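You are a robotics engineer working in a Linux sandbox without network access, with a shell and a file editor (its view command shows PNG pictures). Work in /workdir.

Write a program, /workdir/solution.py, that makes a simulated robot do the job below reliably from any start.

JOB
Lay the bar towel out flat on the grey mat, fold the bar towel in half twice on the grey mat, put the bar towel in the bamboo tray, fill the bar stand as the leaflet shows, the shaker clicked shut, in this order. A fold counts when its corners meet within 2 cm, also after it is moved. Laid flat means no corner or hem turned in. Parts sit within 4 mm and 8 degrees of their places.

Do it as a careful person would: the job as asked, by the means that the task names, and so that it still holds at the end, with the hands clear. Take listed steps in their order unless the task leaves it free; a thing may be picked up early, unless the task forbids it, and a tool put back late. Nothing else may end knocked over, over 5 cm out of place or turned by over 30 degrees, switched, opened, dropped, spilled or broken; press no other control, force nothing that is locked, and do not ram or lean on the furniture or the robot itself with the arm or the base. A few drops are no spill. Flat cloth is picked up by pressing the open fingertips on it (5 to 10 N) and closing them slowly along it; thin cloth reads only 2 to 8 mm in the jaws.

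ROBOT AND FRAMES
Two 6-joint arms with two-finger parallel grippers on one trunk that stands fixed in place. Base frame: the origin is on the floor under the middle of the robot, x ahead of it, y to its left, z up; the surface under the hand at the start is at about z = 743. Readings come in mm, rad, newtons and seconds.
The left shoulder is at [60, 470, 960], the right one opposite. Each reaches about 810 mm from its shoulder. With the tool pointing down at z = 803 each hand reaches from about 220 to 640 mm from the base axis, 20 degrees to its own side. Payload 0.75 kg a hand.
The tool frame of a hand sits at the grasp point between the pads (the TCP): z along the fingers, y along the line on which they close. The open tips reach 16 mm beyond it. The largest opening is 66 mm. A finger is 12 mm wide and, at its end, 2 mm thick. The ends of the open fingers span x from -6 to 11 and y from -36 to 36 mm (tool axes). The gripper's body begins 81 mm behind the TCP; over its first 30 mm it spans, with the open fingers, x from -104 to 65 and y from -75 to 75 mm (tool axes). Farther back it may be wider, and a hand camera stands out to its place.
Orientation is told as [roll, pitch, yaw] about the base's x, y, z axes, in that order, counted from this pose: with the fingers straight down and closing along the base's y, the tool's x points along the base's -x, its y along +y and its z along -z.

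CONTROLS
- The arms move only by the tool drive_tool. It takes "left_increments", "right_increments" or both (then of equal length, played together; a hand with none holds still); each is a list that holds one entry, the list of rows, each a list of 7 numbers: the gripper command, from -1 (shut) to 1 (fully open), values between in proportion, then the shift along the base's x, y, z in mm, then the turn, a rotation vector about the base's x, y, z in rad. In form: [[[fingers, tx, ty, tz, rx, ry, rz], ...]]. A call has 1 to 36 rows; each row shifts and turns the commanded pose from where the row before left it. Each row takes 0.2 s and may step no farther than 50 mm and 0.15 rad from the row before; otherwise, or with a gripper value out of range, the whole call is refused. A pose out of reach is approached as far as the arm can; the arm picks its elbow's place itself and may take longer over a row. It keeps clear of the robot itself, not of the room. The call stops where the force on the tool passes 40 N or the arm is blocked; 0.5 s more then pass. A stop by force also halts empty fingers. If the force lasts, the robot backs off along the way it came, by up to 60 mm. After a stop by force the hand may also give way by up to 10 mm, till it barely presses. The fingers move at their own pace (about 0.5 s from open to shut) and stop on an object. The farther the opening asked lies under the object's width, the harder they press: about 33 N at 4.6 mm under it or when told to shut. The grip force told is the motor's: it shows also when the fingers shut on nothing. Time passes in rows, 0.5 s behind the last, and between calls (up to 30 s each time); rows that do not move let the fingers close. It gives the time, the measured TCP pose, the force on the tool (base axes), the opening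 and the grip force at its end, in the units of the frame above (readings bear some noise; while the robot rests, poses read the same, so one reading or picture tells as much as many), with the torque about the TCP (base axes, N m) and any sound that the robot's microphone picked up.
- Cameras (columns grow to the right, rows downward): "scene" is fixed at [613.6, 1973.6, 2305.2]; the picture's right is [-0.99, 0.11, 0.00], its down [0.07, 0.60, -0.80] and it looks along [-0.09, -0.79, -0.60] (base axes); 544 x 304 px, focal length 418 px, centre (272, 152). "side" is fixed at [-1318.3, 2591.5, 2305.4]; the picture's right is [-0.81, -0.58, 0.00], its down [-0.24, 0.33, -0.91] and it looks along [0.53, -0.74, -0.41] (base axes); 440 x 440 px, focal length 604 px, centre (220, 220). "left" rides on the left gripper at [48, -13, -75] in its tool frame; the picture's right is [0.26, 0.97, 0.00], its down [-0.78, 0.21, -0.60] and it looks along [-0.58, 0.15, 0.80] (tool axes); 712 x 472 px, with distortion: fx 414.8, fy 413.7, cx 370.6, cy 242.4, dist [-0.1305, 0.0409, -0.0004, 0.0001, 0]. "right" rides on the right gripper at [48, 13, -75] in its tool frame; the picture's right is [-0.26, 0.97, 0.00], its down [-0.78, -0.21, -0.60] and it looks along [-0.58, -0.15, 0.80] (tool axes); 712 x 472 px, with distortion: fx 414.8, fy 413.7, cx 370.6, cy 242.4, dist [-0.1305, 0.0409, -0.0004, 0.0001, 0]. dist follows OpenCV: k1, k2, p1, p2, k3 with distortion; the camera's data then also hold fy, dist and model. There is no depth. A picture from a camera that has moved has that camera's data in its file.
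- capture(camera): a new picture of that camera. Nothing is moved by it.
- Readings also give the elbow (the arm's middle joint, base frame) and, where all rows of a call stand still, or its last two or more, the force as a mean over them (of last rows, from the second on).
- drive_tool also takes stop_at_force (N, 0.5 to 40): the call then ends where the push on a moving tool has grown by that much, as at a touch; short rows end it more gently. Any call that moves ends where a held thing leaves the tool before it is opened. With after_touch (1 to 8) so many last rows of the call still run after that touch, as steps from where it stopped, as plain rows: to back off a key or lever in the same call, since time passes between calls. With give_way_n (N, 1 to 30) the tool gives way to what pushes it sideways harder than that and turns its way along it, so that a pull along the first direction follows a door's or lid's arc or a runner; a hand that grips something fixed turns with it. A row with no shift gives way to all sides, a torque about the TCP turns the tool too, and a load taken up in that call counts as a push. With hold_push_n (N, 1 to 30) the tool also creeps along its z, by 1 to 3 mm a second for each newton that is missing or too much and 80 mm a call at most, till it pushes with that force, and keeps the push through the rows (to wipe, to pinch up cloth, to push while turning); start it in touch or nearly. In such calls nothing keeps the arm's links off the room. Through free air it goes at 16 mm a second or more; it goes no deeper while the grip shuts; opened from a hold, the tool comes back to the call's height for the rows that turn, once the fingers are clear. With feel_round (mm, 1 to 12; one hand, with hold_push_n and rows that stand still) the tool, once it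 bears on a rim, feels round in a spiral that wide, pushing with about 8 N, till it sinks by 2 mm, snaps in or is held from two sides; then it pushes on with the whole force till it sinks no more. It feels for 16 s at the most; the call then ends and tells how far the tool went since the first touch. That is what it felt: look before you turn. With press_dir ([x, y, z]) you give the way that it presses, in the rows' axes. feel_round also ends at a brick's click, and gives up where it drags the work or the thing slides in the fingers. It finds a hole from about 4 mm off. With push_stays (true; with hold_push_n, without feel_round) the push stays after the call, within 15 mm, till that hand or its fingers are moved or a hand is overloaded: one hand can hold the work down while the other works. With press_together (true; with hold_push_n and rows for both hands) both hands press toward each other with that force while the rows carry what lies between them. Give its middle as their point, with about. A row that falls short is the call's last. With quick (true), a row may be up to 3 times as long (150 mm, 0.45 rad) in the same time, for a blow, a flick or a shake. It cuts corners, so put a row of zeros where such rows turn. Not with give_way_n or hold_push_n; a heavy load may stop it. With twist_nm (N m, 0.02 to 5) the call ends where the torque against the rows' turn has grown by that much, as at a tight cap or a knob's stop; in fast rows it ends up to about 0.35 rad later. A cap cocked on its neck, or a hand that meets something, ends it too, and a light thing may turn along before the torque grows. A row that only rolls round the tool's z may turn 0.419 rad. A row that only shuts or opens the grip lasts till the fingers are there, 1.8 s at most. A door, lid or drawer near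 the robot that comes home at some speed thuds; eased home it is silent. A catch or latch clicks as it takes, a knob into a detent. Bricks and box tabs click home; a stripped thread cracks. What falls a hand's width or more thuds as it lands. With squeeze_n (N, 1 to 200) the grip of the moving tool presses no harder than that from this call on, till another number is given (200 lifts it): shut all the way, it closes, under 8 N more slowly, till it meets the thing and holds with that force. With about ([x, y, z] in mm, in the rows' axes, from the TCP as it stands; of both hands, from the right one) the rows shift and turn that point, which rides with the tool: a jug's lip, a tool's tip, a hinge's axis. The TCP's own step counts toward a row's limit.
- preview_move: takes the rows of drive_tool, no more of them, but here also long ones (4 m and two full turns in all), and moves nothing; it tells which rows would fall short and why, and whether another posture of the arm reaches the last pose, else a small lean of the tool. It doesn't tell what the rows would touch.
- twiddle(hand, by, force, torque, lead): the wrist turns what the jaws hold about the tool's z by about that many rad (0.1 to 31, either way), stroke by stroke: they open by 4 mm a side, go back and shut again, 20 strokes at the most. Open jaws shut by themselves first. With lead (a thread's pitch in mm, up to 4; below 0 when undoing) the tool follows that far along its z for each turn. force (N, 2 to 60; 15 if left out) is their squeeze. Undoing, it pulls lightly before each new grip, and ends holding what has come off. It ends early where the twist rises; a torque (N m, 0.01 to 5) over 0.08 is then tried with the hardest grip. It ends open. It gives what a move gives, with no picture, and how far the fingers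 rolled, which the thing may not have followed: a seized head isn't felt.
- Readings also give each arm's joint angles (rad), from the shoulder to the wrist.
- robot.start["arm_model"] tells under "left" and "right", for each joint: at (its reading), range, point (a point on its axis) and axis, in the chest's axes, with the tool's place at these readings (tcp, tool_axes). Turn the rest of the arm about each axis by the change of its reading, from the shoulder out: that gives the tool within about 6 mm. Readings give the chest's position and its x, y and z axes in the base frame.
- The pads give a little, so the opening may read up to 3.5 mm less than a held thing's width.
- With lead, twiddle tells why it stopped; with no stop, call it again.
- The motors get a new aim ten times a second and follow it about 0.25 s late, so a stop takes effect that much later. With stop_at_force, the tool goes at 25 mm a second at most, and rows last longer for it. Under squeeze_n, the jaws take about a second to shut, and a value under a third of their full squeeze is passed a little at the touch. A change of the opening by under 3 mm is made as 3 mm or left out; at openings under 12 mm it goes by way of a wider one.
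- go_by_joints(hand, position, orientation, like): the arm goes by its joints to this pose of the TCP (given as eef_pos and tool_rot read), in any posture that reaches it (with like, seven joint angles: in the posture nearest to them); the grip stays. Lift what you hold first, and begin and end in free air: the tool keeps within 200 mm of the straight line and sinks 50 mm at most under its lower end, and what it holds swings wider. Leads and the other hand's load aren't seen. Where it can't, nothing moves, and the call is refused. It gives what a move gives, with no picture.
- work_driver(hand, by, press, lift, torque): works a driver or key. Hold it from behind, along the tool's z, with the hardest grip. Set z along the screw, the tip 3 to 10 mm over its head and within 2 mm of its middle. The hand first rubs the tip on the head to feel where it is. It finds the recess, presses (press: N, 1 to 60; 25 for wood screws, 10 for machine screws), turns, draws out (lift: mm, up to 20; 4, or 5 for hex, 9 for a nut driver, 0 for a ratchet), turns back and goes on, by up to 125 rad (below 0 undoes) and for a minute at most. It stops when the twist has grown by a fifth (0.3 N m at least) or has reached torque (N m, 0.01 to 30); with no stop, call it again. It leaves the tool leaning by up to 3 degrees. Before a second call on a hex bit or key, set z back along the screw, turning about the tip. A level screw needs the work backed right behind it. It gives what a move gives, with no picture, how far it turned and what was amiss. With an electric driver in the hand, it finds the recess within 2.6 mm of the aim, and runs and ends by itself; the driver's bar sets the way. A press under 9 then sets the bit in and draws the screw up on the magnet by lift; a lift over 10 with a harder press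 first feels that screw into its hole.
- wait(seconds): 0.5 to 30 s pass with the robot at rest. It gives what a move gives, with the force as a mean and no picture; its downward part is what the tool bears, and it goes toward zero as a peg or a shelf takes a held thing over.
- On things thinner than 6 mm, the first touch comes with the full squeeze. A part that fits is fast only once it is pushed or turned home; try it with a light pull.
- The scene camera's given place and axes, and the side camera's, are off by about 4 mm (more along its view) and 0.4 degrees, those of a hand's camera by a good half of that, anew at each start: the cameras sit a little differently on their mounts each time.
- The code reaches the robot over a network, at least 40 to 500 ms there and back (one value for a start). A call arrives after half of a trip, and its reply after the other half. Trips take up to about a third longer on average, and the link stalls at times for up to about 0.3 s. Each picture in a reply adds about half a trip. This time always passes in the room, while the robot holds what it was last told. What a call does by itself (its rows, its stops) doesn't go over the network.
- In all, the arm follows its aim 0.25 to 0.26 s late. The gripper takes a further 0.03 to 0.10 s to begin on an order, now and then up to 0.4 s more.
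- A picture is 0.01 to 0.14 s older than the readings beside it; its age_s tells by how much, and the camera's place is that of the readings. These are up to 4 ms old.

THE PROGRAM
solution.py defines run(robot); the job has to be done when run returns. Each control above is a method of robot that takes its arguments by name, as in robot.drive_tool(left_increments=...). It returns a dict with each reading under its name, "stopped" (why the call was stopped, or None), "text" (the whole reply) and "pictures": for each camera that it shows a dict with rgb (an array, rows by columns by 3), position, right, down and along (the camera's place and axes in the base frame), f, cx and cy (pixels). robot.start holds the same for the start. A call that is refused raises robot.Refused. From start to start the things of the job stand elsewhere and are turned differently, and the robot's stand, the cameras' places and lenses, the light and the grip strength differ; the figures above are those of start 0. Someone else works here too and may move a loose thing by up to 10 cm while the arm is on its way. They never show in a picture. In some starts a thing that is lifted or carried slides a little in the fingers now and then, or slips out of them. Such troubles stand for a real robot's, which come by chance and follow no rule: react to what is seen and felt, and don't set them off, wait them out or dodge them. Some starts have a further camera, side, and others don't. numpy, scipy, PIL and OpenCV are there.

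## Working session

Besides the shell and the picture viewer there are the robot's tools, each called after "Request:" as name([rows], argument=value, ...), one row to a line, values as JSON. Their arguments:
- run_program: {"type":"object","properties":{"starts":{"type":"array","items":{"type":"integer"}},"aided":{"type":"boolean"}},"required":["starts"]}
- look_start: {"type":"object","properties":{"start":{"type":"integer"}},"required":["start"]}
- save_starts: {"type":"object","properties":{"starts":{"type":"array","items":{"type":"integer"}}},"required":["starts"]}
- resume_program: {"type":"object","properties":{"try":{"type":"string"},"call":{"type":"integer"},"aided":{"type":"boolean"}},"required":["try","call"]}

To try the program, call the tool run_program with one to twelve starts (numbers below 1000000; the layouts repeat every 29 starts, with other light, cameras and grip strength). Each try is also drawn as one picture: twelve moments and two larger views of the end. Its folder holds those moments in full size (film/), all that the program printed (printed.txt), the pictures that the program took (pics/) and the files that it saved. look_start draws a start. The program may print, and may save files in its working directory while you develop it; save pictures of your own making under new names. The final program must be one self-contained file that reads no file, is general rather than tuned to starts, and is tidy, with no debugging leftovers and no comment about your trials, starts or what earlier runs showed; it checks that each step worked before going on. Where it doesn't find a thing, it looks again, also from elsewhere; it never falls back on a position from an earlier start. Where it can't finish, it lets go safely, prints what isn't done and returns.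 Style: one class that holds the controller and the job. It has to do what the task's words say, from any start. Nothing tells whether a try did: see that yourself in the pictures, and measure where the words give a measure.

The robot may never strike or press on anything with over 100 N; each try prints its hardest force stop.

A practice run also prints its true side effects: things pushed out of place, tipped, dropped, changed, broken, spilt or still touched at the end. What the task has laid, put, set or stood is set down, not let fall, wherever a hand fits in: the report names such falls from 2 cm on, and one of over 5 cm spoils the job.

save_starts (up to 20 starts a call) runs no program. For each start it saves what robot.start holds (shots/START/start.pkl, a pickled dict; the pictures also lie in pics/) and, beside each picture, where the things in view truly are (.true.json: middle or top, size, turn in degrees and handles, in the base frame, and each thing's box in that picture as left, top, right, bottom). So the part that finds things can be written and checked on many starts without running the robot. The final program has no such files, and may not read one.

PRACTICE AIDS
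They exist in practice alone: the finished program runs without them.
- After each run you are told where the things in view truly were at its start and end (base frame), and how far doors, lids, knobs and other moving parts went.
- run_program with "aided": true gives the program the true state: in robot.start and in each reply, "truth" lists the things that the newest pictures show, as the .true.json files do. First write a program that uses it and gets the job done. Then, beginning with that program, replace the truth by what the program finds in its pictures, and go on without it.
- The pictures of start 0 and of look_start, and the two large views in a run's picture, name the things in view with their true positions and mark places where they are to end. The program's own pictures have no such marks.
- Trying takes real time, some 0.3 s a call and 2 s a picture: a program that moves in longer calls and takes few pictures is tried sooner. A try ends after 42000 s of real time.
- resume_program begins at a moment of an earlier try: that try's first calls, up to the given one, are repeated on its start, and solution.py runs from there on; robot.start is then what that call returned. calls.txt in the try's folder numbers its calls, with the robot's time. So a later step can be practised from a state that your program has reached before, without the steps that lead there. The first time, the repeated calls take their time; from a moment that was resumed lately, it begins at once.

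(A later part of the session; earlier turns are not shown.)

```bash
cd /workdir && cat src/50_bar_vision.py src/90_main.py; cat dev/rig.py dev/ex.py; cat solution.py
```

```text
    # ------------------------------------------------------------------ seeing the bar parts

    def see_edges(self, view):
        """Add to a view its colour gradients, and how clearly an edge runs through each pixel (as a double angle)."""
        if "slopes" not in view:
            image = cv2.GaussianBlur(np.log(view["rgb"].astype(np.float32) + 25), (0, 0), 1.0)
            dx, dy = view["slopes"] = [cv2.Sobel(image, -1, *order) / 8 for order in ((1, 0), (0, 1))]
            tensor = np.dstack([(dx * dx - dy * dy).sum(2), 2 * (dx * dy).sum(2), (dx * dx + dy * dy).sum(2)])
            tensor = cv2.GaussianBlur(tensor, (0, 0), 0.8)
            gold = np.clip((-0.22 - magenta(view["rgb"])) / 0.12, 0, 1)
            dark = np.clip((0.55 - view["rgb"].max(2) / np.percentile(view["rgb"].max(2), 65)) / 0.15, 0, 1)
            clear = ~self.finger_shadow[view["hand"]]
            view["cues"] = (np.dstack([tensor[..., :2] / (tensor[..., 2:] + 0.0025), gold, dark, clear])
                            * clear[..., None]).astype(np.float32)
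        return view

    @staticmethod
    def traced(view, points, tangents):
        """Pixels and normals of edge points."""
        pixels = project(view, points)
        return pixels, unit(project(view, points + 0.2 * tangents) - pixels)[:, ::-1] * [-1, 1]

    def likeness(self, views, name, profile, feet):
        """How well the views agree that a round shape stands at each place of a small patch."""
        middle = feet.mean(0)
        total, weight = 0.0, 0.7
        for view in views:
            if in_picture(view, project(view, middle + profile[-1, 0] / 2 * UP), -20):
                points, tangents = silhouette(profile, view["eye"] - middle)
                angles = 2 * bearing(self.traced(view, points + middle, tangents)[1].T)
                core = np.linspace(0, profile[-1, 0] * UP, 8)
                pixels = project(view, feet[:, None] + np.r_[core, points]).astype(np.float32)
                inner, cues = np.split(cv2.remap(self.see_edges(view)["cues"], pixels, None, cv2.INTER_LINEAR), [8], 1)
                gold, dark = inner[..., 2].mean(1), inner[..., 3].mean(1)
                tone = {"bottle": dark - gold, "muddler": 0.5 - gold, "hole": 0.5 - gold}.get(name, gold)
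                seen = cues[..., 4].mean(1)
                total += (cues[..., 0] * np.cos(angles) + cues[..., 1] * np.sin(angles)).mean(1) + 0.25 * tone * seen
                weight += seen
        return np.broadcast_to(total / weight, len(feet))

    def likeness_map(self, views, name, profile, grid):
        tiles = [np.split(band, band.shape[1] // 20, axis=1) for band in np.split(grid, len(grid) // 20)]
        return np.block([[self.likeness(views, name, profile, tile.reshape(-1, 3)).reshape(20, 20) for tile in band]
                         for band in tiles])

    def fit_edges(self, views, model, values, freedom, ignore=()):
        """Adjust the values of a model, which tells its edge points for a view, till they lie on the views' edges.

        Tells the values and the share of points that met an edge.
        """
        first = values = np.array(values, float)
        for reach in (7.0, 3.0, 1.5):
            found = []
            for view in views:
                points, tangents, place = model(view, values)
                spots = place(values, points)
                pixels, normals = self.traced(view, spots, place(values, points + tangents) - spots)
                keep = in_picture(view, pixels) & (sample(self.see_edges(view)["cues"][..., 4], pixels) > 0.9)
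                for name, foot in self.parts.items():
                    if name not in ignore:
                        keep &= ~hidden_by(PROFILES[name], view["eye"] - foot, spots - foot)
                if keep.sum() < 8:
                    continue
                pixels, normals, scale = pixels[keep], normals[keep], view["f"] / norm(spots[keep] - view["eye"])
                steps = np.linspace(-1, 1, 61)
                probes = (pixels[:, None] + (reach * scale + 1)[:, None, None] * steps[:, None] * normals[:, None])
                dx, dy = (cv2.remap(slope, probes.astype(np.float32), None, cv2.INTER_CUBIC) for slope in view["slopes"])
                nx, ny = normals.T[..., None, None]
                strength = (norm(dx * nx + dy * ny) - norm(dy * nx - dx * ny)) * (1 - 0.4 * steps ** 2)
                hits = probes[np.arange(len(probes)), strength.argmax(1)]
                found.append((view, points[keep], hits, normals, np.clip(strength.max(1) / 0.05, 0, 1), 0.5 + 0.4 * scale))
            if not found:
                return first, 0.0

            def misses(values):
                return np.concatenate([((project(view, place(values, points)) - hits) * normals).sum(1) / blur
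                                       for view, points, hits, normals, _, blur in found])

            trust = np.concatenate([entry[4] for entry in found])
            values = least_squares(lambda v: np.r_[trust * soften(misses(v), reach / 2), (v - first) / freedom], values).x
        return values, (trust * (np.abs(misses(values)) < 1.3)).mean()

    def fit_part(self, views, name, foot, rise=0.05):
        """The exact place of an upright part that stands near foot, and how well it fits there."""
        def model(view, foot):
            return *silhouette(PROFILES[name], view["eye"] - foot), np.add

        return self.fit_edges(views, model, foot, [20, 20, rise], [name])

    def fit_stand(self, views, stand):
        """The exact x, y and yaw of the stand, and how well it fits there."""
        pieces = [(ring(0, radius)[0] + [along, 0, 0], ring(0, radius)[1]) for along, radius in HOLES.values()]
        corners = np.array([[1, 1, 0], [1, -1, 0], [-1, -1, 0], [-1, 1, 0]]) * [*STAND_HALF, 0]
        pieces += [(np.linspace(a, b, 14)[1:-1], np.tile(unit(b - a), (12, 1))) for a, b in zip(corners, np.roll(corners, 1, 0))]

        def place(values, points):
            return points @ turn(-values[2] * UP) + at_height(values, STAND_Z)

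        return self.fit_edges(views, lambda *_: (*map(np.concatenate, zip(*pieces)), place), stand, [20, 20, 0.2])

    def search_bar(self, views, names):
        """Find the stand and the named parts anywhere beside the mat. Tells whether all of them were found."""
        x, y = np.mgrid[180:780:3, 100:700:3]
        grid = np.dstack([x, y + self.mat[1], np.full(x.shape, TABLE_Z)])
        holes = [(along, self.likeness_map(views, "hole", np.array([[STAND_Z - TABLE_Z, radius]]), grid))
                 for along, radius in HOLES.values()]
        yaws = np.radians(np.arange(0, 360, 2))
        votes = np.array([sum(ndimage.shift(hole, -along / 3 * compass(yaw)[:2], order=1) for along, hole in holes)
                          for yaw in yaws])
        best = np.unravel_index(votes.argmax(), votes.shape)
        self.stand = np.r_[grid[best[1:]][:2], yaws[best[0]]]
        free = (np.abs((grid - grid[best[1:]]) @ turn(self.stand[2] * UP))[..., :2] > STAND_HALF + 5).any(2)
        maps = {name: self.likeness_map(views, name, PROFILES[name], grid) for name in names}
        self.maps = dict(maps, votes=votes.max(0) / 4)  #DBG
        while maps:
            name = max(maps, key=lambda name: (maps[name] * free).max())
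            self.parts[name] = grid[np.unravel_index((maps.pop(name) * free).argmax(), free.shape)]
            free &= norm(grid - self.parts[name]) > PROFILES[name][:, 1].max() + 12
        self.stand, quality = self.fit_stand(views, self.stand)
        qualities = [quality]
        for name in names:
            self.parts[name], quality = self.fit_part(views, name, self.parts[name])
            qualities.append(quality)
        self.say('bar', np.array(qualities) * 100)  #DBG
        return min(qualities) > GOOD_FIT


def run(robot):
    Bartender(robot).work()
import os
os.environ['OMP_NUM_THREADS']='1'; os.environ['OPENBLAS_NUM_THREADS']='1'
import sys,pickle,time,traceback,re,glob
from job import *
cv2.setNumThreads(1)
np.set_printoptions(precision=1,suppress=True,linewidth=220)
def mine(b,p): return (np.array(p,float)-b.truth['grey mat']['top'])@turn(-b.mat_yaw*UP)+b.mat
class Tap:
    def __init__(s,robot,rig): s._r=robot; s._g=rig; s.start=robot.start; s.Refused=robot.Refused
    def __getattr__(s,n):
        def f(**k):
            t=time.time(); o=getattr(s._r,n)(**k); g=s._g; g.n+=1
            if o.get('truth'): g.truth.update({x['name']:x for x in o['truth']})
            if n!='capture' and 'time' in o:
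                hs=[h for h in HANDS if h+'_increments' in k]
                snd=[l for l in o['text'].split('\n') if re.search('sound|heard|click|thud|short|felt|feel',l)]
                print(g.n,n,{a:b for a,b in k.items() if 'incr' not in a},'t',o['time'],'real',round(time.time()-t),*[(h[0],len(k[h+'_increments'][0]),o[h+'_eef_pos'],o[h+'_contact_force'],o[h+'_finger_gap']) for h in hs],o['stopped'] or '',snd or '',file=g.calls,flush=True)
            return o
        return f
class Rig(Bartender):
    def __init__(s,robot,state=None):
        s.n=0; s.truth={x['name']:x for x in robot.start.get('truth',[])}
        s.out=open('out.txt','w'); s.calls=open('moves.txt','w'); os.makedirs('v',exist_ok=True)
        s.start_no=int(re.search(r'start(\d+)',os.getcwd()).group(1))
        if state:
            s.__dict__.update(pickle.load(open(state,'rb'))); s.robot=Tap(robot,s); s.now=robot.start if 'left_eef_pos' in robot.start else s.now
        else: super().__init__(Tap(robot,s))
    def say(s,*a): print(f'[{s.n}]',*[np.round(x,2) if isinstance(x,float) else x for x in a],file=s.out,flush=True)
    def state(s): return {k:v for k,v in s.__dict__.items() if k not in('robot','out','calls')}
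    def mark(s,name):
        pickle.dump(s.state(),open(f'state_{s.n}_{name}.pkl','wb')); s.say('MARK',name,'t',s.now.get('time'))
    def look(s,hand):
        v=super().look(hand); w={k:x for k,x in v.items() if k!='rgb'}; w['png']=cv2.imencode('.jpg',v['rgb'][...,::-1],[1,97,cv2.IMWRITE_JPEG_SAMPLING_FACTOR,cv2.IMWRITE_JPEG_SAMPLING_FACTOR_444])[1]; w['truth']=dict(s.truth)
        pickle.dump(w,open(f'v/{s.n:04d}_{hand}.pkl','wb')); v['n']=s.n; return v
    def corners(s): return mine(s,s.truth['bar towel']['own_corners'])
    def tw(s):
        t=s.truth.get('bar towel')
        if t: s.say('   TRUE',np.round(s.corners()-s.mat).astype(int).tolist(),t['lies_open'],t['top_z'],{k:v for k,v in t.items() if k not in('name','centre','corners','own_corners','lies_open','top_z','box')} or '')
def loadv(f):
    v=pickle.load(open(f,'rb')); v['rgb']=cv2.imdecode(v['png'],1)[...,::-1].copy(); v['file']=f; v['n']=int(os.path.basename(f)[:4]); return v
class Off(Bartender):
    def __init__(s,f):
        if os.path.isdir(f): f=sorted(glob.glob(f+'/state_*.pkl'),key=os.path.getmtime)[-1]
        s.__dict__.update(pickle.load(open(f,'rb')))
    def say(s,*a): print(*a)
    def tw(s): pass
    def mark(s,n): pass
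from rig import *
def go(main,state=None):
    def run(robot):
        b=Rig(robot,state(robot) if callable(state) else state)
        try: main(b)
        except Exception: b.say(traceback.format_exc()[-700:])
        b.mark('end')
    return run
def st(run,name):
    def f(robot):
        s=int(re.search(r'start(\d+)',os.getcwd()).group(1))
        return sorted(glob.glob(f'/workdir/runs/{run}_start{s}/state_*_{name}.pkl'))[-1]
    return f
def overview(b,hands=HANDS):
    g={}
    for h in hands:
        R=attitude(-SIDE[h]*1.57,0.0)
        p=b.mat+[-70,SIDE[h]*310,340]
        while b.reach(h,(p,R)) is None: p=p+[0,SIDE[h]*8,-3]
        g[h]=(p,R)
    b.opening={h:66 for h in HANDS}
    b.swing(g)
    vs=[b.see_towel(b.look(h)) for h in hands]; b.tw(); return vs
def tc(b): return b.corners()
def down(b,h,p,heading=None):
    heading=b.outward(h,p) if heading is None else heading
    q,R=b.touch_pose(h,at_height(p,744),heading)
    b.swing({h:(q+60*UP,R)}); b.glide({h:[(q+4*UP,R)]},25)
def hold(b,h,p,n=14):
    b.opening[h]=40; down(b,h,p); b.drive({h:np.zeros((4,6))},hold_push_n=n,press_dir=[0,0,-1],push_stays=True)
def wipe(b,h,p,q,n=2,w=0):
    b.opening[h]=w; down(b,h,p); b.drive({h:np.zeros((3,6))},hold_push_n=n,press_dir=[0,0,-1])
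    e,R=b.touch_pose(h,at_height(q,b.tip(h)[2]),b.outward(h,q))
    b.glide({h:[(e,R)]},15,hold_push_n=n,press_dir=[0,0,-1]); b.say('wiped',b.tip(h)-q,b.force(h)); b.shift([h],50*UP)
def spread(b,hands,w,n=4):
    ramp=np.r_[[0]*4,np.arange(8,w,8),w,w]
    b.drive({h:np.zeros((len(ramp),6)) for h in hands},{h:ramp for h in hands},hold_push_n=n,press_dir=[0,0,-1])
def closeups(b,idx):
    cs=tc(b)
    for h,i in idx: b.look_at(h,cs[i],b.outward(h,cs[i]),200)
def runno(): return int(re.search(r'runs/(\d+)',os.getcwd()).group(1))
def sv(b,n):
    views,pts=b.survey_mat(); m,a,s=rectangle(pts); b.say('RECT',n,m-b.mat,bearing(a[:,0]),s,len(pts)); b.mark(n); return views,m,a,s
def peek(b,h,target,heading,d=300):
    v=b.look_at(h,target,heading,d); b.tw(); return v
def edge_pinch(b,h,edge,inward,bite=36,w=50,roll=0.05,push=8,layers=2):
    side=np.sign(inward[1]); heading=bearing(inward)-side*np.pi/2
    point=at_height(edge+(bite-w/2)*inward,744.5)
    p,R=b.touch_pose(h,point,heading); T=turn(roll*np.cross(inward,UP))
    b.come_down({h:(point+T@(p-point),T@R)},w)
    ramp=np.r_[[w]*4,np.arange(w-8,2,-8),0,0]
    rows=np.outer(-np.diff(ramp,prepend=w)/2,np.r_[inward,0,0,0])
    if b.drive({h:rows},{h:ramp},hold_push_n=push,press_dir=[0,0,-1]): b.say('resend'); b.set_fingers([h],0,3)
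    b.say('edge',b.gap(h),b.tip(h)-edge)
def tipped(b,h,tip,rot):
    axis=np.cross(compass(b.outward(h,tip)),UP)*[1,0.0,1]
    for t in np.arange(0,1.2,0.04):
        R=turn(t*unit(axis))@rot; p=tip-R@TIP
        if b.reach(h,(p+10*UP,R)) is not None and b.reach(h,(p,R)) is not None: return p,R
def flip(b,m,a,end=148):
    p,rot=b.pose('right')
    def at(y,z): return {'right':tipped(b,'right',at_height(m+y*a[:,1],744+z),rot)}
    b.carry([at(-140,30),at(-110,70),at(-50,100),at(20,100),at(90,70),at(end-8,25),at(end,8)],20); b.look('right'); b.look('left'); b.tw()
def both_pinch(b,h,edge,inward,ell=22,w=50,stub=8,roll=0.025,push=7,follow=0.0):
    side=np.sign(inward[1]); heading=bearing(inward)-side*np.pi/2; ax=np.cross(inward,UP)
    def pose(c,r,z=745.5):
        point=at_height(edge+c*inward,z); p,R=b.touch_pose(h,point,heading); T=turn(r*ax); return point+T@(p-point),T@R
    b.come_down({h:pose(ell-w/2,-0.1,748)},w)
    back=stub+w-ell
    b.drive({h:np.outer([0]*4+[back/5]*5+[0],np.r_[inward,0,0,0])},hold_push_n=3,press_dir=[0,0,-1]); b.look(h)
    b.say('back',b.tip(h)-edge)
    b.glide({h:[pose(stub+w/2,roll,747)]}); b.look(h); b.say('level',b.tip(h)-edge,b.pose(h)[1][2,1]*100)
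    ramp=np.r_[[w]*4,np.arange(w-8,2,-8),0,0]
    rows=np.outer(-np.diff(ramp,prepend=w)/2*follow,np.r_[inward,0,0,0])
    if b.drive({h:rows},{h:ramp},hold_push_n=push,press_dir=[0,0,-1]): b.say('resend'); b.set_fingers([h],0,3)
    b.say('both',b.gap(h),b.tip(h)-edge,b.pose(h)[1][2,1]*100)
def ep2(b,h,edge,inward,bite=56,w=66,dh=6.5,push=7,most=0.35,zb=743):
    """inner finger stays, outer finger scrapes along the mat"""
    best=None
    for side in (1,-1):
        heading=bearing(inward)-side*np.pi/2
        if best is None or np.cos(heading-b.outward(h,edge))>best[0]: best=np.cos(heading-b.outward(h,edge)),heading
    heading=best[1]; ax=np.cross(inward,UP)
    def pose(g,lean,dz=0):
        r=np.arcsin(min(dh/max(g,1),np.sin(most))); R=turn(-r*ax*-1)@attitude(heading,lean)
        if R[:,2]@inward<0: R=turn(-r*ax)@attitude(heading,lean)
        point=at_height(edge+(bite-g/2*np.cos(r))*inward,zb+g/2*np.sin(r)+dz)
        return point-R@(TIP+[min(5,25*lean),0,0]),R
    for lean in np.arange(0,0.8,0.05):
        if all(b.reach(h,pose(g,lean,dz)) is not None for g,dz in ((w,70),(w,-8),(8,-8),(8,20))): break
    b.come_down({h:pose(w,lean)},w)
    b.drive({h:np.zeros((4,6))},hold_push_n=push,press_dir=[0,0,-1]); b.say('touch',lean,b.tip(h)-edge,b.pose(h)[1][2,1]*100); b.look(h)
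    ramp=np.r_[w,np.arange(w-7,8,-7),0,0]
    ps=[pose(max(g,10),lean) for g in np.r_[w,ramp]]
    rows=np.array([np.r_[q[0]-p[0],turn_vector(q[1]@p[1].T)] for p,q in zip(ps,ps[1:])])
    if b.drive({h:rows},{h:ramp},hold_push_n=push,press_dir=[0,0,-1]): b.say('resend'); b.set_fingers([h],0,3)
    b.say('edge',b.gap(h),b.tip(h)-edge,b.pose(h)[1][2,1]*100)
def rolled(b,h,tip,rho,yaw=0.0):
    for r in np.arange(rho,0.9,0.05):
        for lean in (0,0.1,0.2,0.3):
            R=turn(yaw*UP)@turn([r,0,0])@attitude(0,lean); p=tip-R@TIP
            if b.reach(h,(p+[0,4,10],R)) is not None and b.reach(h,(p,R)) is not None: return p,R
def flip2(b,m,a,bite,off,rho=-0.6):
    x=m[0]+off; y0=b.tip('right')[1]; D=m[1]+187-(b.mat[1]+5)
    def at(y,z,r): return {'right':rolled(b,'right',np.array([x,y,744+z]),r)}
    b.carry([at(y0,35,0.35),at(y0-D+10,45,0.35)],20)
    v=b.see_towel(b.look_at('left',b.mat+[-50,0,0],-1.57,380)); b.tw()
    cs=[max(v['corners'],key=lambda c:c['point']@[s,1,0])['point'] for s in (1,-1)]; b.say('left end',cs)
    x=cs[0][0]-(67-off); e=(cs[0][1]+cs[1][1])/2-bite; y1=b.tip('right')[1]
    b.swing({'left':(np.array([480,300,900]),attitude(-2.0,0.4))})
    b.carry([at(y1+f*(e-y1),z,0.35+f*(rho-0.35)) for f,z in ((0.12,90),(0.35,120),(0.6,110),(0.85,65),(0.97,30),(1,16))],20)
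    b.say('flipped',b.tip('right')-[x,e,744],b.pose('right')[1][:,2]*100); b.look('right'); b.look('left'); b.tw()
import sys; sys.path.insert(0,'/workdir/dev')
from ex import *
def main(b):
    def to(h,p,hd,lean):
        while b.reach(h,(p,attitude(hd,lean))) is None: p=p+[-5,0,0] if h=='left' else p+[0,-5,0]
        b.swing({h:(p,attitude(hd,lean))})
    c=mine(b,b.truth['leaflet']['centre'])
    for dy,dz in ((-60,-70),(60,-70),(0,20)):
        to('left',b.viewing_pose('left',c+[-50,dy,dz],attitude(0,0.5),240)[0],0,0.5); b.look('left')
    to('left',np.array([400,470,1100.]),0,0.3)
    for x in (300,380,460):
        to('right',np.array([x,130,835.]),1.45,1.15); b.look('right')
    to('left',np.array([400,420,940.]),0,0)
    to('right',np.array([400,0,1000.]),1.5,1.0); b.look('right')
    to('left',np.array([400,420,940.]),-1.57,0); b.look('right')
    b.set_fingers(['left'],25,3); b.look('right')
run=go(main,st('030','end'))
```

```bash
cd /workdir && cat src/30_cloth_vision.py src/40_towel.py
```

```text
    # ------------------------------------------------------------------ seeing the towel

    def look_at(self, hand, target, heading, distance=450.0):
        """A picture of a place, as steeply from above as the arm allows, between its open fingers."""
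        for lean in np.arange(-0.1, 0.95, 0.1):
            pose = self.viewing_pose(hand, target, attitude(heading, lean), distance)
            if self.reach(hand, pose) is not None:
                break
        self.opening[hand] = FULL_OPENING
        self.swing({hand: pose})
        return self.look(hand)

    def see_towel(self, view):
        """Add to a view what it shows of the towel on the table: its patch of the chart and its outline's corners."""
        seen = view["seen"] = chart(view, ~self.finger_shadow[view["hand"]], CLOTH_Z) > 0.99
        view["tint"] = np.minimum(chart(view, magenta(view["rgb"]), CLOTH_Z), 0.5)
        least = np.interp(chart(view, view["rgb"][..., 1], CLOTH_Z), [140, 210], [0.33, 0.2])
        purple = grow(grow((view["tint"] > least) & seen, -1), 1)
        towel = view["towel"] = ndimage.binary_fill_holes(largest_patch(grow(grow(purple, 9), -9)))
        view.update(middle=None, corners=[])
        if towel.sum() > 1500:
            view["middle"] = chart_points(np.argwhere(towel), CLOTH_Z).mean(0)
            view["outline"] = outline(towel, CLOTH_Z)
            view["free"] = on_chart(grow(seen, -4), view["outline"]) > 0.5
            view["corners"] = list(self.outline_corners(view))
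        return view

    @staticmethod
    def outline_corners(view):
        """The towel's own corners, lying flat, score over 0.45: square, straight, with a stripe along one side."""
        points = view["outline"]
        ahead, behind = np.roll(points, -22, 0) - points, np.roll(points, 22, 0) - points
        angles = (bearing(behind.T) - bearing(ahead.T)) % (2 * np.pi)
        sharpest = (angles < 2.4) & (angles == ndimage.minimum_filter1d(angles, 31, mode="wrap"))
        for i in np.flatnonzero(sharpest & ndimage.minimum_filter1d(view["free"], 41, mode="wrap")):
            lines = [fit_line(points[(i + way * np.arange(5, 35)) % len(points)]) for way in (1, -1)]
            middles, sides, scatter = map(np.array, zip(*lines))
            point = meet(middles, sides)[0]
            point = point if norm(point - points[i]) < 6 else points[i]
            steps = np.arange(4.0, 45.0)[:, None]
            patch = on_chart(view["tint"], point + steps[:, None] * sides[0] + steps * sides[1])
            profiles = np.array([patch.mean(0), patch.mean(1)])
            long = profiles.var(1).argmax()
            stripe = steps[ndimage.uniform_filter1d(profiles[long], 9).argmin(), 0]
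            flaws = abs(sides[0] @ sides[1]) + scatter.max() / 4 + min(abs(stripe - 15.5) / 12, 1) ** 2 / 2
            yield {"point": point, "inward": turn(angles[i] / 2 * UP) @ unit(ahead[i]), "long": sides[long],
                   "short": sides[1 - long], "score": profiles[long].var() / (patch.var() + 1e-3) - flaws}

    @staticmethod
    def stripe_direction(view, around, radius):
        """The way that the towel's stripes mostly run near a point."""
        cells = np.argwhere(grow(view["towel"], -5))
        cells = tuple(cells[norm(chart_points(cells, around[2]) - around) < radius].T)
        slope = [ndimage.gaussian_filter(view["tint"], 2, order)[cells] for order in ((1, 0), (0, 1))]
        return compass(np.angle(((slope[0] + 1j * slope[1]) ** 2).sum()) / 2 + np.pi / 2)

    def find_towel(self):
        """A view that has the towel in its middle, wherever on the table it lies."""
        for hand, (x, y), heading in (("right", (160, -360), 0.1), ("right", (0, -60), 1.3), ("left", (0, 60), -1.3),
                                      ("right", (-40, -400), -0.3), ("right", (220, -100), 0.7),
                                      ("right", (200, -560), -0.3), ("left", (0, 300), 0.0)):
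            view = self.see_towel(self.look_at(hand, self.mat + [x, y, 0], heading))
            if view["middle"] is not None:
                if view["middle"][1] < self.mat[1] - 250:
                    heading = self.outward(hand, view["middle"])
                view = self.see_towel(self.look_at(hand, view["middle"], heading))
            if view["middle"] is not None:
                return view
        raise Trouble("the towel is not to be seen")

    def survey_mat(self):
        """Look at the mat from both sides. Tells the views and the points that the towel covers in both."""
        goals = {}
        for hand in HANDS:
            for back in range(0, 160, 8):
                goals[hand] = self.mat + [-75, SIDE[hand] * (320 + back), 370 - back / 3], attitude(-SIDE[hand] * np.pi / 2)
                if self.reach(hand, goals[hand]) is not None:
                    break
        self.opening = dict.fromkeys(HANDS, FULL_OPENING)
        self.swing(goals)
        views = {hand: self.see_towel(self.look(hand)) for hand in HANDS}
        left, right = views.values()
        covered = (left["towel"] | ~left["seen"]) & (right["towel"] | ~right["seen"]) & (left["towel"] | right["towel"])
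        self.tw()  #DBG
        if covered.sum() < 3000:
            raise Trouble("the towel is not on the mat")
        return views, chart_points(np.argwhere(covered), CLOTH_Z)

    def see_tray(self, view):
        """The best match in a view for the tray's rim, a thin bright line on wood: its strength, middle and yaw."""
        light = cv2.GaussianBlur(np.log(chart(view, view["rgb"][..., 1], TRAY_RIM_Z) + 15), (0, 0), 1.2)
        wood = (view["rgb"][..., 0] > 1.2 * view["rgb"][..., 2]) & ~self.finger_shadow[view["hand"]]
        layers = np.dstack([light, chart(view, wood, TRAY_RIM_Z)])[::2, ::2]
        half = np.round((TRAY_HALF + 3) / 2).astype(int)
        matches = []
        for degrees in np.arange(-90, 90, 1.5):
            warp = cv2.getRotationMatrix2D((175, 125), -degrees, 1) + [[0, 0, 25], [0, 0, 75]]
            light, wood = np.moveaxis(cv2.warpAffine(layers, warp, (400, 400)), 2, 0)
            sides = []
            for axis in (0, 1):
                ridge = light - np.maximum(np.roll(light, 3, axis), np.roll(light, -3, axis))
                line = ndimage.uniform_filter1d(np.clip(ridge / 0.1, 0, 1) * wood, 2 * half[1 - axis] - 12, 1 - axis)
                sides += [np.roll(line, way * half[axis], axis) for way in (1, -1)]
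            match = np.sort(sides, axis=0)[:3].mean(0)
            row, column = np.unravel_index(match.argmax(), match.shape)
            cell = 2 * cv2.invertAffineTransform(warp) @ [column, row, 1]
            matches.append((match.max(), chart_points(cell[None, ::-1], TRAY_Z)[0], np.radians(degrees)))
        return max(matches, key=lambda match: match[0])

    def find_tray(self):
        """A view of the tray, its middle, and the heading across its long sides."""
        for x, y, heading in ((-60, -400, -0.5), (-60, -400, 0.6), (60, -420, 0.0), (-40, -520, -0.3), (0, -280, 0.6)):
            view = self.look_at("right", self.mat + [x, y, 0], heading, 480)
            strength, middle, yaw = self.see_tray(view)
            self.say('tray', strength, middle, yaw)  #DBG
            if strength > 0.3:
                return view, middle, yaw
        raise Trouble("the bamboo tray is not to be seen")

    # ------------------------------------------------------------------ handling cloth

    def ground(self, point):
        """Height of cloth that lies at a place."""
        return CLOTH_Z if (np.abs(point - self.mat)[:2] < MAT_HALF + 10).all() else TABLE_Z + 1

    def touch_pose(self, hand, point, heading):
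        """Both fingertips level at a point, closing across heading or nearly so. None if out of reach."""
        choices = [(skew, lean, back) for skew in np.linspace(-0.6, 0.6, 7) for lean in np.linspace(0, 0.7, 15)
                   for back in (0, 1)]
        for skew, lean, back in sorted(choices, key=lambda c: 2 * abs(c[0]) + 0.7 * c[1] + 0.8 * c[2]):
            rotation = attitude(heading + skew + np.pi * back, lean)
            position = point - rotation @ (TIP + [min(5.0, 25 * lean), 0, 0])
            if all(self.reach(hand, (position + rise * UP, rotation)) is not None for rise in (-10, 70)):
                return position, rotation
        return None

    def aloft(self, hand, point, heading=None):
        """A pose at a point in the air, leaning outward no more than it takes to get there."""
        point = np.asarray(point, float)
        outward = self.outward(hand, point)
        for lean in np.arange(0.0, 1.3, 0.05):
            rotation = attitude(outward, lean, 0.0 if heading is None else heading - outward)
            if self.reach(hand, (point + 15 * unit(point - self.shoulder(hand)), rotation)) is not None:
                break
        return point, rotation

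    def pair(self, middle, half, roll=0.0):
        """Poses that face each other with the fingertips on either side of a point, tipped as far as need be."""
        poses = {}
        for hand in HANDS:
            axis = unit([-SIDE[hand], -np.clip((middle[2] - CLOTH_Z - 20) / 40, 0, 2), 0])
            for tilt in np.arange(0.0, 1.5, 0.05):
                rotation = turn(tilt * axis) @ turn([0, -roll, 0]) @ attitude(-SIDE[hand] * np.pi / 2, 0.1)
                poses[hand] = middle + [0, SIDE[hand] * half, 0] - rotation @ TIP, rotation
                if self.reach(hand, (poses[hand][0] + [5, 0, 10], rotation)) is not None:
                    break
        return poses

    def span(self):
        return norm(self.tip("left") - self.tip("right"))

    def check_hold(self, hands):
        for hand in hands:
            if self.gap(hand) < CLOTH_GAP:
                raise Trouble(f"the towel is not in the {hand} hand")

    def come_down(self, goals, opening):
        """Bring the fingertips from above to just over the cloth."""
        if any(pose is None for pose in goals.values()):
            raise Trouble("the towel is out of reach")
        self.opening.update({hand: opening for hand in goals})
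        self.swing({hand: (position + 70 * UP, rotation) for hand, (position, rotation) in goals.items()})
        for rise in (14, 4):
            self.glide({hand: [(position + rise * UP, rotation)] for hand, (position, rotation) in goals.items()}, 30)

    def rise(self, hands, height):
        count = int(height / 20) + 1
        self.drive(dict.fromkeys(hands, np.tile([0, 0, height / count, 0, 0, 0], (count, 1))))

    def pinch(self, goals, opening=PLEAT):
        """Press the open fingertips on the cloth, close them slowly along it and lift it a little."""
        self.come_down(goals, opening)
        ramp = np.r_[[opening] * 4, np.arange(opening - 10, 2, -10), 0, 0]
        if self.drive(dict.fromkeys(goals, np.zeros((len(ramp), 6))), dict.fromkeys(goals, ramp),
                      hold_push_n=6, press_dir=[0, 0, -1]):
            self.set_fingers(goals, 0, 3)
        self.rise(goals, 30)
        self.say('pinch', {h: self.gap(h) for h in goals})  #DBG
        self.check_hold(goals)

    def carry(self, stations, step=30.0):
        """Lead the hands that hold the towel through a list of poses by hand."""
        stopped = self.glide({hand: [poses[hand] for poses in stations] for hand in stations[0]}, step)
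        self.check_hold(stations[0])
        if stopped:
            raise Trouble("the hands were stopped while they carried the towel")

    def tauten(self, middle, half):
        """Lift the towel to a place and part the hands, but not against taut cloth. Tells half of their distance."""
        self.carry([self.pair(middle, min(self.span() / 2, half) - 12)])
        if self.glide({hand: [pose] for hand, pose in self.pair(middle, half).items()}, stop_at_force=18):
            self.say('taut stop', self.span(), self.force('left'), self.force('right'))  #DBG
        self.check_hold(HANDS)
        self.say('taut', self.span(), 2 * half)  #DBG
        return min(half, self.span() / 2 + 2)

    def let_go(self, hands):
        self.set_fingers(hands, FULL_OPENING, 3)
        self.rise(hands, 60)

    def withdraw(self, hands, way):
        """Open the fingers a little and draw them off a hem."""
        rows = np.r_[[[0, 0, 2, 0, 0, 0]] * 2, [[*np.divide(way, 8), 0, 0, 0]] * 8]
        self.drive(dict.fromkeys(hands, rows), dict.fromkeys(hands, 16))
        self.rise(hands, 50)

    # ------------------------------------------------------------------ spreading the towel

    def corner_pose(self, hand, corner, by_hem):
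        """Where to pinch a corner: by a pleat along its long hem, or across its tip."""
        if by_hem:
            way, point = corner["long"], corner["point"] + HEM_INSET * corner["long"] + (PLEAT / 2 + STUB) * corner["short"]
        else:
            way, point = corner["inward"], corner["point"] + PINCH_DEPTH * corner["inward"]
        return self.touch_pose(hand, at_height(point, self.ground(point)), bearing(way))

    def take_corners(self, corners, by_hem=True):
        """Pinch corners, and note how much of the long hem each grip uses up."""
        self.say('corners', {h: (c['point'], round(c['score'], 2)) for h, c in corners.items()})  #DBG
        by_hem = {hand: by_hem and corner["score"] > FLAT_CORNER for hand, corner in corners.items()}
        self.inset.update({hand: HEM_INSET if by_hem[hand] else 1.4 * PINCH_DEPTH for hand in corners})
        self.pinch({hand: self.corner_pose(hand, corner, by_hem[hand]) for hand, corner in corners.items()},
                   PLEAT if any(by_hem.values()) else FULL_OPENING)

    def take_any_corner(self, view):
        """Pick the towel up where its outline looks most like one of its corners. Tells the hand."""
        hands = HANDS if view["middle"][1] > self.mat[1] + 120 else HANDS[::-1]
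        middle = {"point": view["middle"], "inward": compass(self.outward(hands[0], view["middle"])), "score": -1}
        for corner in sorted(view["corners"], key=lambda c: self.dice.uniform(0, 0.2) - c["score"]) + [middle]:
            for hand in hands:
                if self.corner_pose(hand, corner, False) is not None:
                    self.swing({OTHER[hand]: self.resting_pose(OTHER[hand])})
                    self.take_corners({hand: corner}, False)
                    return hand
        raise Trouble("the towel is out of reach")

    def trail(self, hand, twist):
        """Let the towel hang from one hand, then draw it over the mat so that its far end lies stretched out."""
        x, first = self.mat[0] - 60, -SIDE[hand] * 90
        last = self.mat[1] + 180 if hand == "left" else 0.4 * self.mat[1] - 280
        low = max(840, 1130 - 0.8 * abs(last - first))
        self.swing({OTHER[hand]: self.resting_pose(OTHER[hand])})
        position = self.pose(hand)[0]
        heading = SIDE[hand] * (twist - np.pi / 2)
        self.swing({hand: self.aloft(hand, [min(position[0], 540), position[1], 1130], heading)})
        self.check_hold([hand])
        self.carry([{hand: self.aloft(hand, [x, first, 1190], heading)}], 45)
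        self.carry([{hand: self.aloft(hand, point, heading)} for point in np.linspace([x, first, 1150], [x, last, low], 3)])

    def hold_diagonal(self, holder):
        """Trail the towel until its far end is a flat corner opposite the held one, and pinch that too.

        Tells the hand that has the new corner, and whether its long hem runs away from the robot (1) or toward it (-1).
        """
        for attempt, twist in enumerate((0.1, -0.2, 0.4, 0.1, 0.1)):
            self.trail(holder, twist)
            hand, held = OTHER[holder], self.tip(holder)
            view = self.see_towel(self.look_at(hand, at_height(held + [0, SIDE[hand] * 290, 0], CLOTH_Z), -SIDE[hand] * 1.4))
            if not view["corners"]:
                raise Trouble("the towel's far end is not to be seen")
            end = max(view["corners"], key=lambda c: SIDE[hand] * c["point"][1] + 25 * c["score"])
            along = self.stripe_direction(view, end["point"], 120)
            self.say('end len', norm(end["point"] - held), 'score', end['score'], 'stripes', along); self.tw()  #DBG
            if norm(end["point"] - held) < 1.55 * norm(TOWEL_HALF):
                self.take_corners({hand: end}, False)
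                middle = (held + self.tip(hand)) / 2
                self.carry([{holder: self.aloft(holder, at_height(middle + [0, SIDE[holder] * 130, 0], 790)),
                             hand: self.aloft(hand, at_height(middle + [0, SIDE[hand] * 140, 0], 820))}])
                self.let_go([holder])
                holder = hand
            elif end["score"] > FLAT_CORNER or attempt >= 3:
                self.take_corners({hand: end})
                slant = np.cross(end["long"], end["short"])[2] if end["score"] > FLAT_CORNER else along[0] * along[1]
                return hand, 1 if slant * SIDE[holder] > 0 else -1
        raise Trouble("no two opposite corners of the towel were found")

    def hold_long_hem(self, keeper, way):
        """Lay the towel down doubled along its diagonal; one hand then changes over to the upper flap's corner."""
        half = self.tauten(self.mat + [-20, -40, 310], 186)
        wipes = ((70, 240), (-50, 120), (-130, 110), (-140, 280), (-140, 230), (20, 70), (120, 16))
        self.carry([self.pair(self.mat + [-way * x - 20, -40, z], half) for x, z in wipes])
        hand = OTHER[keeper]
        self.let_go([hand])
        held = at_height(self.tip(keeper), CLOTH_Z)
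        view = self.see_towel(self.look_at(hand, held + [way * 150, SIDE[hand] * 270, 0], -SIDE[hand] * 1.3, 400))

        def merit(corner):
            hem = held - corner["point"]
            return corner["score"] + unit(hem) @ corner["long"] - abs(norm(hem) - 2 * TOWEL_HALF[1] + 20) / 100

        self.say('flap', keeper, np.array([merit(c) for c in view["corners"]])); self.tw(); self.mark('W')  #DBG
        if max(map(merit, view["corners"]), default=0) < 0.2:
            raise Trouble("the corner of the towel's upper flap is hidden")
        self.take_corners({hand: max(view["corners"], key=merit)})

    def towel_place(self):
        """Where the flat towel's middle belongs: on the mat, a little toward the robot and away from the bar."""
        return at_height(self.mat + [-15, -18, 0], CLOTH_Z)

    def lay_out(self):
        """Let the towel hang from a long hem and draw it onto the mat, toward the robot.

        The fingers leave along the mat, trailing, which unrolls the pleats that they held.
        """
        left, right = (self.inset[hand] for hand in HANDS)
        place = self.towel_place() + [0, (right - left) / 2, 0]
        half = self.tauten(place + [40, 0, 300], TOWEL_HALF[1] - (left + right) / 2 - 2)
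        end = PLEAT + STUB - TOWEL_HALF[0]
        stations = ((165, 280, 0), (165, 225, 0), (65, 120, 0.2), (-15, 55, 0.4), (end + 10, 25, 0.5), (end, 8, 0.5))
        self.carry([self.pair(place + [x, 0, z], half, roll) for x, z, roll in stations])
        self.say('down', self.span(), self.tip('left') - place, self.tip('right') - place)  #DBG
        self.withdraw(HANDS, [-90, 0, 0])

    @staticmethod
    def outermost(views, direction):
        return max(views["left"]["corners"] + views["right"]["corners"], key=lambda c: c["point"] @ direction + 30 * c["score"])

    def lay_again(self, views, axes, way):
        """Take a long hem by its corners and lay the towel anew."""
        self.take_corners({hand: self.outermost(views, axes @ [way, SIDE[hand], 0]) for hand in HANDS})
        self.lay_out()

    def smooth(self, views, axes, way):
        """Press on two opposite corners and stroke them apart."""
        goals, rows = {}, {}
        for hand in HANDS:
            out = SIDE[hand] * np.array([way, 1, 0])
            point = self.outermost(views, axes @ out)["point"] - axes @ (out * [16, 30, 0])
            goals[hand] = self.touch_pose(hand, point, bearing(-axes @ (out * [0, 1, 0])))
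            rows[hand] = np.outer([0] * 4 + [6] * 5, np.r_[unit(axes @ (out * [*TOWEL_HALF, 0])), 0, 0, 0])
        self.come_down(goals, 0)
        self.drive(rows, hold_push_n=3, press_dir=[0, 0, -1])
        self.rise(HANDS, 50)

    # ------------------------------------------------------------------ folding

    def fold_lengthwise(self, middle, axes):
        """Lift the flat towel by both ends of its middle line, so that its halves fall together, and lay it down."""
        half = TOWEL_HALF[1] - 18
        self.pinch({hand: self.touch_pose(hand, middle + SIDE[hand] * half * axes[:, 1], bearing(-SIDE[hand] * axes[:, 1]))
                    for hand in HANDS}, PLEAT)
        place = self.towel_place()
        self.carry([self.pair(place + [x, 0, z], half) for x, z in ((0, 170), (60, 135), (-10, 60), (-70, 20), (-100, 6))], 20)
        self.let_go(HANDS)

    def rolled(self, tip, roll, yaw=0.0):
        """The right hand, closing along y, with its fingers swung to the left by roll, or more if it takes more."""
        for more in np.arange(0.0, 1.5, 0.05):
            for lean in (0.0, 0.1, 0.2):
                rotation = turn(yaw * UP) @ turn([roll + more, 0, 0]) @ attitude(0.0, lean)
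                position = tip - rotation @ TIP
                if all(self.reach("right", (position + [0, 4, z], rotation)) is not None for z in (-8, 10)):
                    return position, rotation
        raise Trouble("the towel is out of reach")

    def take_edge(self, edge, yaw, thickness, bite):
        """Take all layers at the towel's right edge: one finger holds them down, the other scrapes them up to it."""
        inward = compass(yaw + np.pi / 2)

        def pose(opening):
            roll = min(thickness / opening, EDGE_ROLL)
            return self.rolled(at_height(edge + (bite - opening / 2) * inward, edge[2] + opening / 2 * roll), roll, yaw)

        ramp = np.r_[[bite + 12] * 6, np.arange(bite + 5, 8, -7), 0, 0]
        poses = [pose(max(opening, 10)) for opening in ramp]
        rows = np.array([np.r_[b[0] - a[0], turn_vector(b[1] @ a[1].T)] for a, b in zip(poses, poses[1:])])
        self.come_down({"right": poses[0]}, ramp[0])
        if self.drive({"right": rows}, {"right": ramp[1:]}, hold_push_n=7, press_dir=[0, 0, -1]):
            self.set_fingers(["right"], 0, 3)
        self.say('edge', self.gap('right'), self.tip('right') - edge)  #DBG
        self.rise(["right"], 30)
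        self.check_hold(["right"])

    @staticmethod
    def end_corners(view, side):
        """The far and the near corner at the folded towel's left (side 1) or right end."""
        if len(view["corners"]) < 2:
            raise Trouble("the folded towel's end is not to be seen")
        corners = [max(view["corners"], key=lambda c: c["point"] @ [way, side, 0])["point"] for way in (1, -1)]
        return on_level(view, project(view, corners), CLOTH_Z + 4)

    def lead_edge(self, stations, yaw=0.0, step=20.0):
        self.carry([{"right": self.rolled(np.asarray(tip, float), roll, yaw)} for tip, roll in stations], step)

    def fold_across(self, views):
        """Take the strip by its right end, draw it well into that hand's reach, and turn the end over onto the other."""
        far, near = self.end_corners(views["right"], -1)
        self.take_edge(at_height(far - 56 * unit(far - near), MAT_Z), 0.0, 6.5, BITE)
        start = at_height([self.tip("right")[0], self.mat[1] - 10 - 2 * TOWEL_HALF[1] + BITE, 0], CLOTH_Z + 45)
        self.lead_edge([(at_height(self.tip("right"), CLOTH_Z + 40), EDGE_ROLL), (start, EDGE_ROLL)])
        far, near = self.end_corners(self.see_towel(self.look_at("left", self.mat + [-50, -20, 0], -np.pi / 2, 380)), 1)
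        self.say('left end', far, near); self.tw()  #DBG
        end = far - 56 * unit(far - near) - [2, BITE + 4, 0]
        self.swing({"left": self.resting_pose("left")})
        arc = ((0.12, 90), (0.35, 120), (0.6, 110), (0.85, 65), (0.97, 30), (1, 14))
        self.lead_edge([(at_height(start + part * (end - start), CLOTH_Z + z), EDGE_ROLL - 0.8 * part) for part, z in arc])
        self.say('flipped', self.tip('right') - end, self.pose('right')[1][:, 2] * 100)  #DBG
        self.withdraw(["right"], [0, 60, 0])

    def draw_into_tray(self, views):
        """Take the folded towel by its back and draw it over the rim, so low that its layers stay together."""
        _, tray, yaw = self.find_tray()
        inward = compass(yaw - np.pi / 2)
        self.take_edge(at_height(self.end_corners(views["right"], -1).mean(0), MAT_Z), 0.0, 14.0, self.bite)
        end = tray + 72 * inward
        self.lead_edge([(at_height(self.tip("right") - [0, 10, 0], TRAY_RIM_Z + 22), self.r0),
                        (at_height(tray - 90 * inward, TRAY_RIM_Z + 22), self.r0), (end - 20 * inward + 23 * UP, self.r0),
                        (end + 6 * UP, self.r0)], yaw, 15)
        self.drive({"right": np.tile([0, -3, 1, 0, 0, 0], (4, 1))}, {"right": [12, 20, 28, 36]})
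        self.rise(["right"], 60)
```

```bash
cd /workdir && cat dev/dry.py tools/bar.py tools/build.py tools/ed.py tools/log.sh tools/moved.py tools/pp.py tools/pics.py tools/ch.py tools/sum.py; python3 tools/sum.py | head -30; ls runs | tail -20
```

```text
from rig import *
class Dry(Off):
    def __init__(s,f='/workdir/runs/018_start0',mat=None):
        super().__init__(f); s.inset={}
        if mat: s.mat=at_height(mat,743)
        s.q={h:s.reach(h,s.resting_pose(h)) for h in HANDS}; s.rows=0
    def joints(s,h): return s.q[h]
    def gap(s,h): return max(3,s.opening[h])
    def force(s,h): return np.zeros(3)
    def say(s,*a): pass
    def follow(s,tracks,**o):
        for h,t in tracks.items():
            d=np.abs(np.diff(np.r_[[s.q[h]],t],axis=0)).max()
            if d>0.45: print('jump',h,round(d,2),s.pose(h)[0])
            s.q[h]=t[-1]
        s.rows+=len(t)
    def drive(s,steps,openings=None,**o):
        for h,t in steps.items():
            p,R=s.pose(h); q=s.reach(h,(p+t[:,:3].sum(0),R),s.q[h])
            if q is None: print('edge',h,p+t[:,:3].sum(0))
            else: s.q[h]=q
            if openings and h in openings: s.opening[h]=np.broadcast_to(openings[h],len(t))[-1]
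MATS=([456,-30],[456,20],[406,-80],[406,20])
import sys; sys.path[:0]=['/workdir/dev','/workdir/tools']
from rig import *
def tr(b,v): return {n.split()[-1]:t for n,t in v['truth'].items()}
if __name__=='__main__':
  for d in sorted(glob.glob('runs/'+sys.argv[1])):
    b=Off(d); b.parts={}; n0=int(glob.glob(d+'/state_*_cal.pkl')[0].split('_')[-2]); vs=[loadv(f'{d}/v/{n0+n:04d}_left.pkl') for n in (2,4,6,8)]
    t=time.time(); b.search_bar(vs,list(PROFILES)); T=tr(b,vs[-1])
    print(d,round(time.time()-t),'stand',b.stand[:2]-mine(b,T['stand']['centre'])[:2],np.degrees(wrap(b.stand[2]-b.mat_yaw-np.radians(T['stand']['yaw']))).round(1),*[(b.parts[n]-mine(b,T[n]['centre']))[:2] for n in PROFILES])
    o=[]
    for n,m in b.maps.items():
        i=np.unravel_index(m.argmax(),m.shape); k=m.copy(); k[max(0,i[0]-10):i[0]+10,max(0,i[1]-10):i[1]+10]=0; o.append(f'{n} {m.max():.2f}/{k.max():.2f}')
    print('   ',*o)
import glob,sys,re
s=''.join(open(f).read() for f in sorted(glob.glob('/workdir/src/*.py')))
s=s.replace('        #INIT\n','')
open('/workdir/dev/job.py','w').write(s)
if len(sys.argv)>1:
    s=re.sub(r'(?m)^.*#DBG\n','',s)
    open(sys.argv[1],'w').write(s)
class F:
    def __init__(s,p): s.p='/workdir/src/'+p; s.s=open(s.p).read()
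    def rep(s,a,b,new):
        i=s.s.index(a); j=s.s.index(b,i+1) if b else len(s.s); s.s=s.s[:i]+new+s.s[j:]; return s.save()
    def sub(s,a,new):
        assert a in s.s,a
        s.s=s.s.replace(a,new); return s.save()
    def save(s): open(s.p,'w').write(s.s); return s
for d in /workdir/runs/$1_start*; do echo "== ${d##*start}"; grep -h -E "$2|Trouble:|Error" $d/out.txt | sed 's/np.float64//g; s/array//g; s/  */ /g' | cut -c1-${3:-140}; done
import sys,glob,pickle,numpy as np
for d in sorted(glob.glob('/workdir/runs/'+sys.argv[1])):
    last={}
    for f in sorted(glob.glob(d+'/v/*')):
        for n,t in pickle.load(open(f,'rb'))['truth'].items():
            if n=='bar towel' or 'centre' not in t: continue
            c=np.array(t['centre'])
            if n in last and np.linalg.norm(c-last[n])>3: print(f[14:],n,last[n],c,t.get('yaw'))
            last[n]=c
# pp.py cols width run_startS:n[,n..] ...
import sys; sys.path[:0]=['/workdir/dev','/workdir/tools']
from rig import *; from mont import mont
ims=[];L=[]
for a in sys.argv[3:]:
    r,ns=a.split(':'); r=r.replace('_','_start')
    for n in ns.split(','):
        for f in glob.glob(f'/workdir/runs/{r}/v/{int(n):04d}*'):
            ims.append(loadv(f)['rgb'][::-1,::-1,::-1].copy()); L.append(f.split('start')[1][:-4])
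mont(ims,'/workdir/view/a.jpg',int(sys.argv[1]),int(sys.argv[2]),L)
# pics.py rundir from to [cols width]
import sys; sys.path[:0]=['/workdir/dev','/workdir/tools']
from rig import *; from mont import mont
fs=[f for d in sorted(glob.glob('/workdir/runs/'+sys.argv[1])) for f in sorted(glob.glob(d+'/v/*.pkl')) if int(sys.argv[2])<=int(os.path.basename(f)[:4])<=int(sys.argv[3])]
mont([loadv(f)['rgb'][::-1,::-1,::-1] for f in fs],'/workdir/view/a.jpg',int(sys.argv[4]) if len(sys.argv)>4 else 5,int(sys.argv[5]) if len(sys.argv)>5 else 360,[f.split('start')[1][:-4] for f in fs])
# ch.py cols width half run_S:n,n ... top-down crops
import sys; sys.path[:0]=['/workdir/dev','/workdir/tools']
from tw import *
ims=[];L=[]; H=int(sys.argv[3])
for a in sys.argv[4:]:
    r,ns=a.split(':'); r=r.replace('_','_start')
    for d in sorted(glob.glob('/workdir/runs/'+r)):
        b=Off(d); fs=sorted(glob.glob(d+'/v/*'))
        for n in map(int,ns.split(',')):
            for f in ([fs[n]] if n<0 else glob.glob(f'{d}/v/{n:04d}*')):
                v=b.see_towel(loadv(f)); im=draw(b,v,(H,H))
                if im is not None: ims.append(im); L.append(f.split('runs/')[1][:-4].replace('_start','_').replace('/v/',' '))
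mont(ims,'/workdir/view/a.jpg',int(sys.argv[1]),int(sys.argv[2]),L)
import json,glob,sys,pickle,os
for s in sorted(int(os.path.basename(p)) for p in glob.glob('shots/*')):
    T={}
    for c in ['scene','side','left','right']:
        p=f'shots/{s}/pics/000_{c}.true.json'
        if os.path.exists(p):
            for t in json.load(open(p))['things']: T[t['name']]=t
    d=pickle.load(open(f'shots/{s}/start.pkl','rb'))
    print('==',s,d['left_eef_pos'],d['right_eef_pos'],list(d['pictures']),d['pictures']['scene']['position'],d['pictures']['scene']['f'],d['pictures']['left']['f'],d['pictures']['left']['rgb'].shape,d['chest position'])
    for n,t in T.items():
        print('   ',n,t.get('centre',t.get('top')),t.get('size'),t.get('yaw'),t.get('lies_open',''),t.get('top_z',''), t.get('tilt',''))
== 0 [315.8, 161.1, 1057.3] [269.1, -107.8, 1062.0] ['scene', 'right', 'left', 'side'] [ 613.6 1973.6 2305.2] 417.6 414.8 (472, 712, 3) [-0.0, -0.1, 960.1]
    bar towel [674.0, -397.0, 763.0] None None 0.19 810.0 
    grey mat [456.0, -30.0, 743.0] [440.0, 340.0] -90.0   
    towel tray [392.0, -413.0, 746.0] [253.0, 203.0] -86.0   
    bamboo bar stand [597.0, 416.0, 755.0] [220.0, 80.0, 30.0] 65.0   0
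    gold shaker tin [389.0, 514.0, 790.0] [58.0, 58.0, 100.0] -4.0   0
    gold jigger [357.0, 265.0, 777.0] [36.0, 34.0, 74.0] -46.0   0
    small bitters bottle [382.0, 429.0, 785.0] [31.0, 31.0, 90.0] 95.0   0
    wooden muddler [327.0, 443.0, 802.0] [26.0, 26.0, 125.0] -121.0   0
    gold strainer dome [447.0, 260.0, 764.0] [58.0, 58.0, 49.0] -162.0   0
    gold shaker cap [418.0, 361.0, 751.0] [34.0, 34.0, 23.0] 12.0   0
== 1 [327.6, 134.7, 1032.0] [450.1, -275.4, 998.2] ['scene', 'right', 'left', 'side'] [ 767.2 -406.4 2059.8] 330.6 414.8 (472, 712, 3) [0.2, -0.2, 960.1]
    bar towel [650.0, -393.0, 761.0] None None 0.19 803.0 
    grey mat [456.0, -30.0, 743.0] [440.0, 340.0] -90.0   
    towel tray [389.0, -443.0, 746.0] [253.0, 203.0] -94.0   
    bamboo bar stand [540.0, 317.0, 755.0] [220.0, 80.0, 30.0] -4.0   0
    gold shaker tin [551.0, 453.0, 790.0] [58.0, 58.0, 100.0] -63.0   0
    gold jigger [271.0, 284.0, 777.0] [36.0, 34.0, 74.0] -27.0   0
    small bitters bottle [371.0, 284.0, 785.0] [31.0, 31.0, 90.0] 106.0   0
    wooden muddler [351.0, 413.0, 802.0] [26.0, 26.0, 125.0] -104.0   0
    gold strainer dome [380.0, 490.0, 764.0] [58.0, 58.0, 49.0] -163.0   0
    gold shaker cap [298.0, 353.0, 751.0] [34.0, 34.0, 23.0] 153.0   0
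    bamboo tray [389.0, -443.0, 751.0] [265.0, 215.0, 22.0] -94.0   0
== 2 [329.5, 129.8, 1014.4] [315.7, -160.0, 1037.1] ['scene', 'right', 'left', 'side'] [ 813.3 2449.8 1481.3] 417.6 414.8 (472, 712, 3) [0.0, -0.1, 960.0]
    bar towel [650.0, -303.0, 761.0] None None 0.18 812.0 
    grey mat [456.0, 20.0, 743.0] [440.0, 340.0] -90.0   
    towel tray [409.0, -406.0, 746.0] [253.0, 203.0] -90.0   
    bamboo bar stand [585.0, 359.0, 755.0] [220.0, 80.0, 30.0] -103.0   0
    gold shaker tin [473.0, 456.0, 790.0] [58.0, 58.0, 100.0] 80.0   0
    gold jigger [283.0, 460.0, 777.0] [36.0, 34.0, 74.0] -109.0   0
021_start2
021_start4
021_start7
021_start9
022_start4
023_start4
024_start4
025_start4
026_start4
027_start4
028_start4
029_start1
029_start13
029_start15
029_start16
029_start3
029_start6
030_start19
030_start9
031_start9Traceback (most recent call last):
  File "/workdir/tools/sum.py", line 11, in <module>
    print('   ',n,t.get('centre',t.get('top')),t.get('size'),t.get('yaw'),t.get('lies_open',''),t.get('top_z',''), t.get('tilt',''))
    ~~~~~^^^^^^^^^^^^^^^^^^^^^^^^^^^^^^^^^^^^^^^^^^^^^^^^^^^^^^^^^^^^^^^^^^^^^^^^^^^^^^^^^^^^^^^^^^^^^^^^^^^^^^^^^^^^^^^^^^^^^^^^^^^
BrokenPipeError: [Errno 32] Broken pipe
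```

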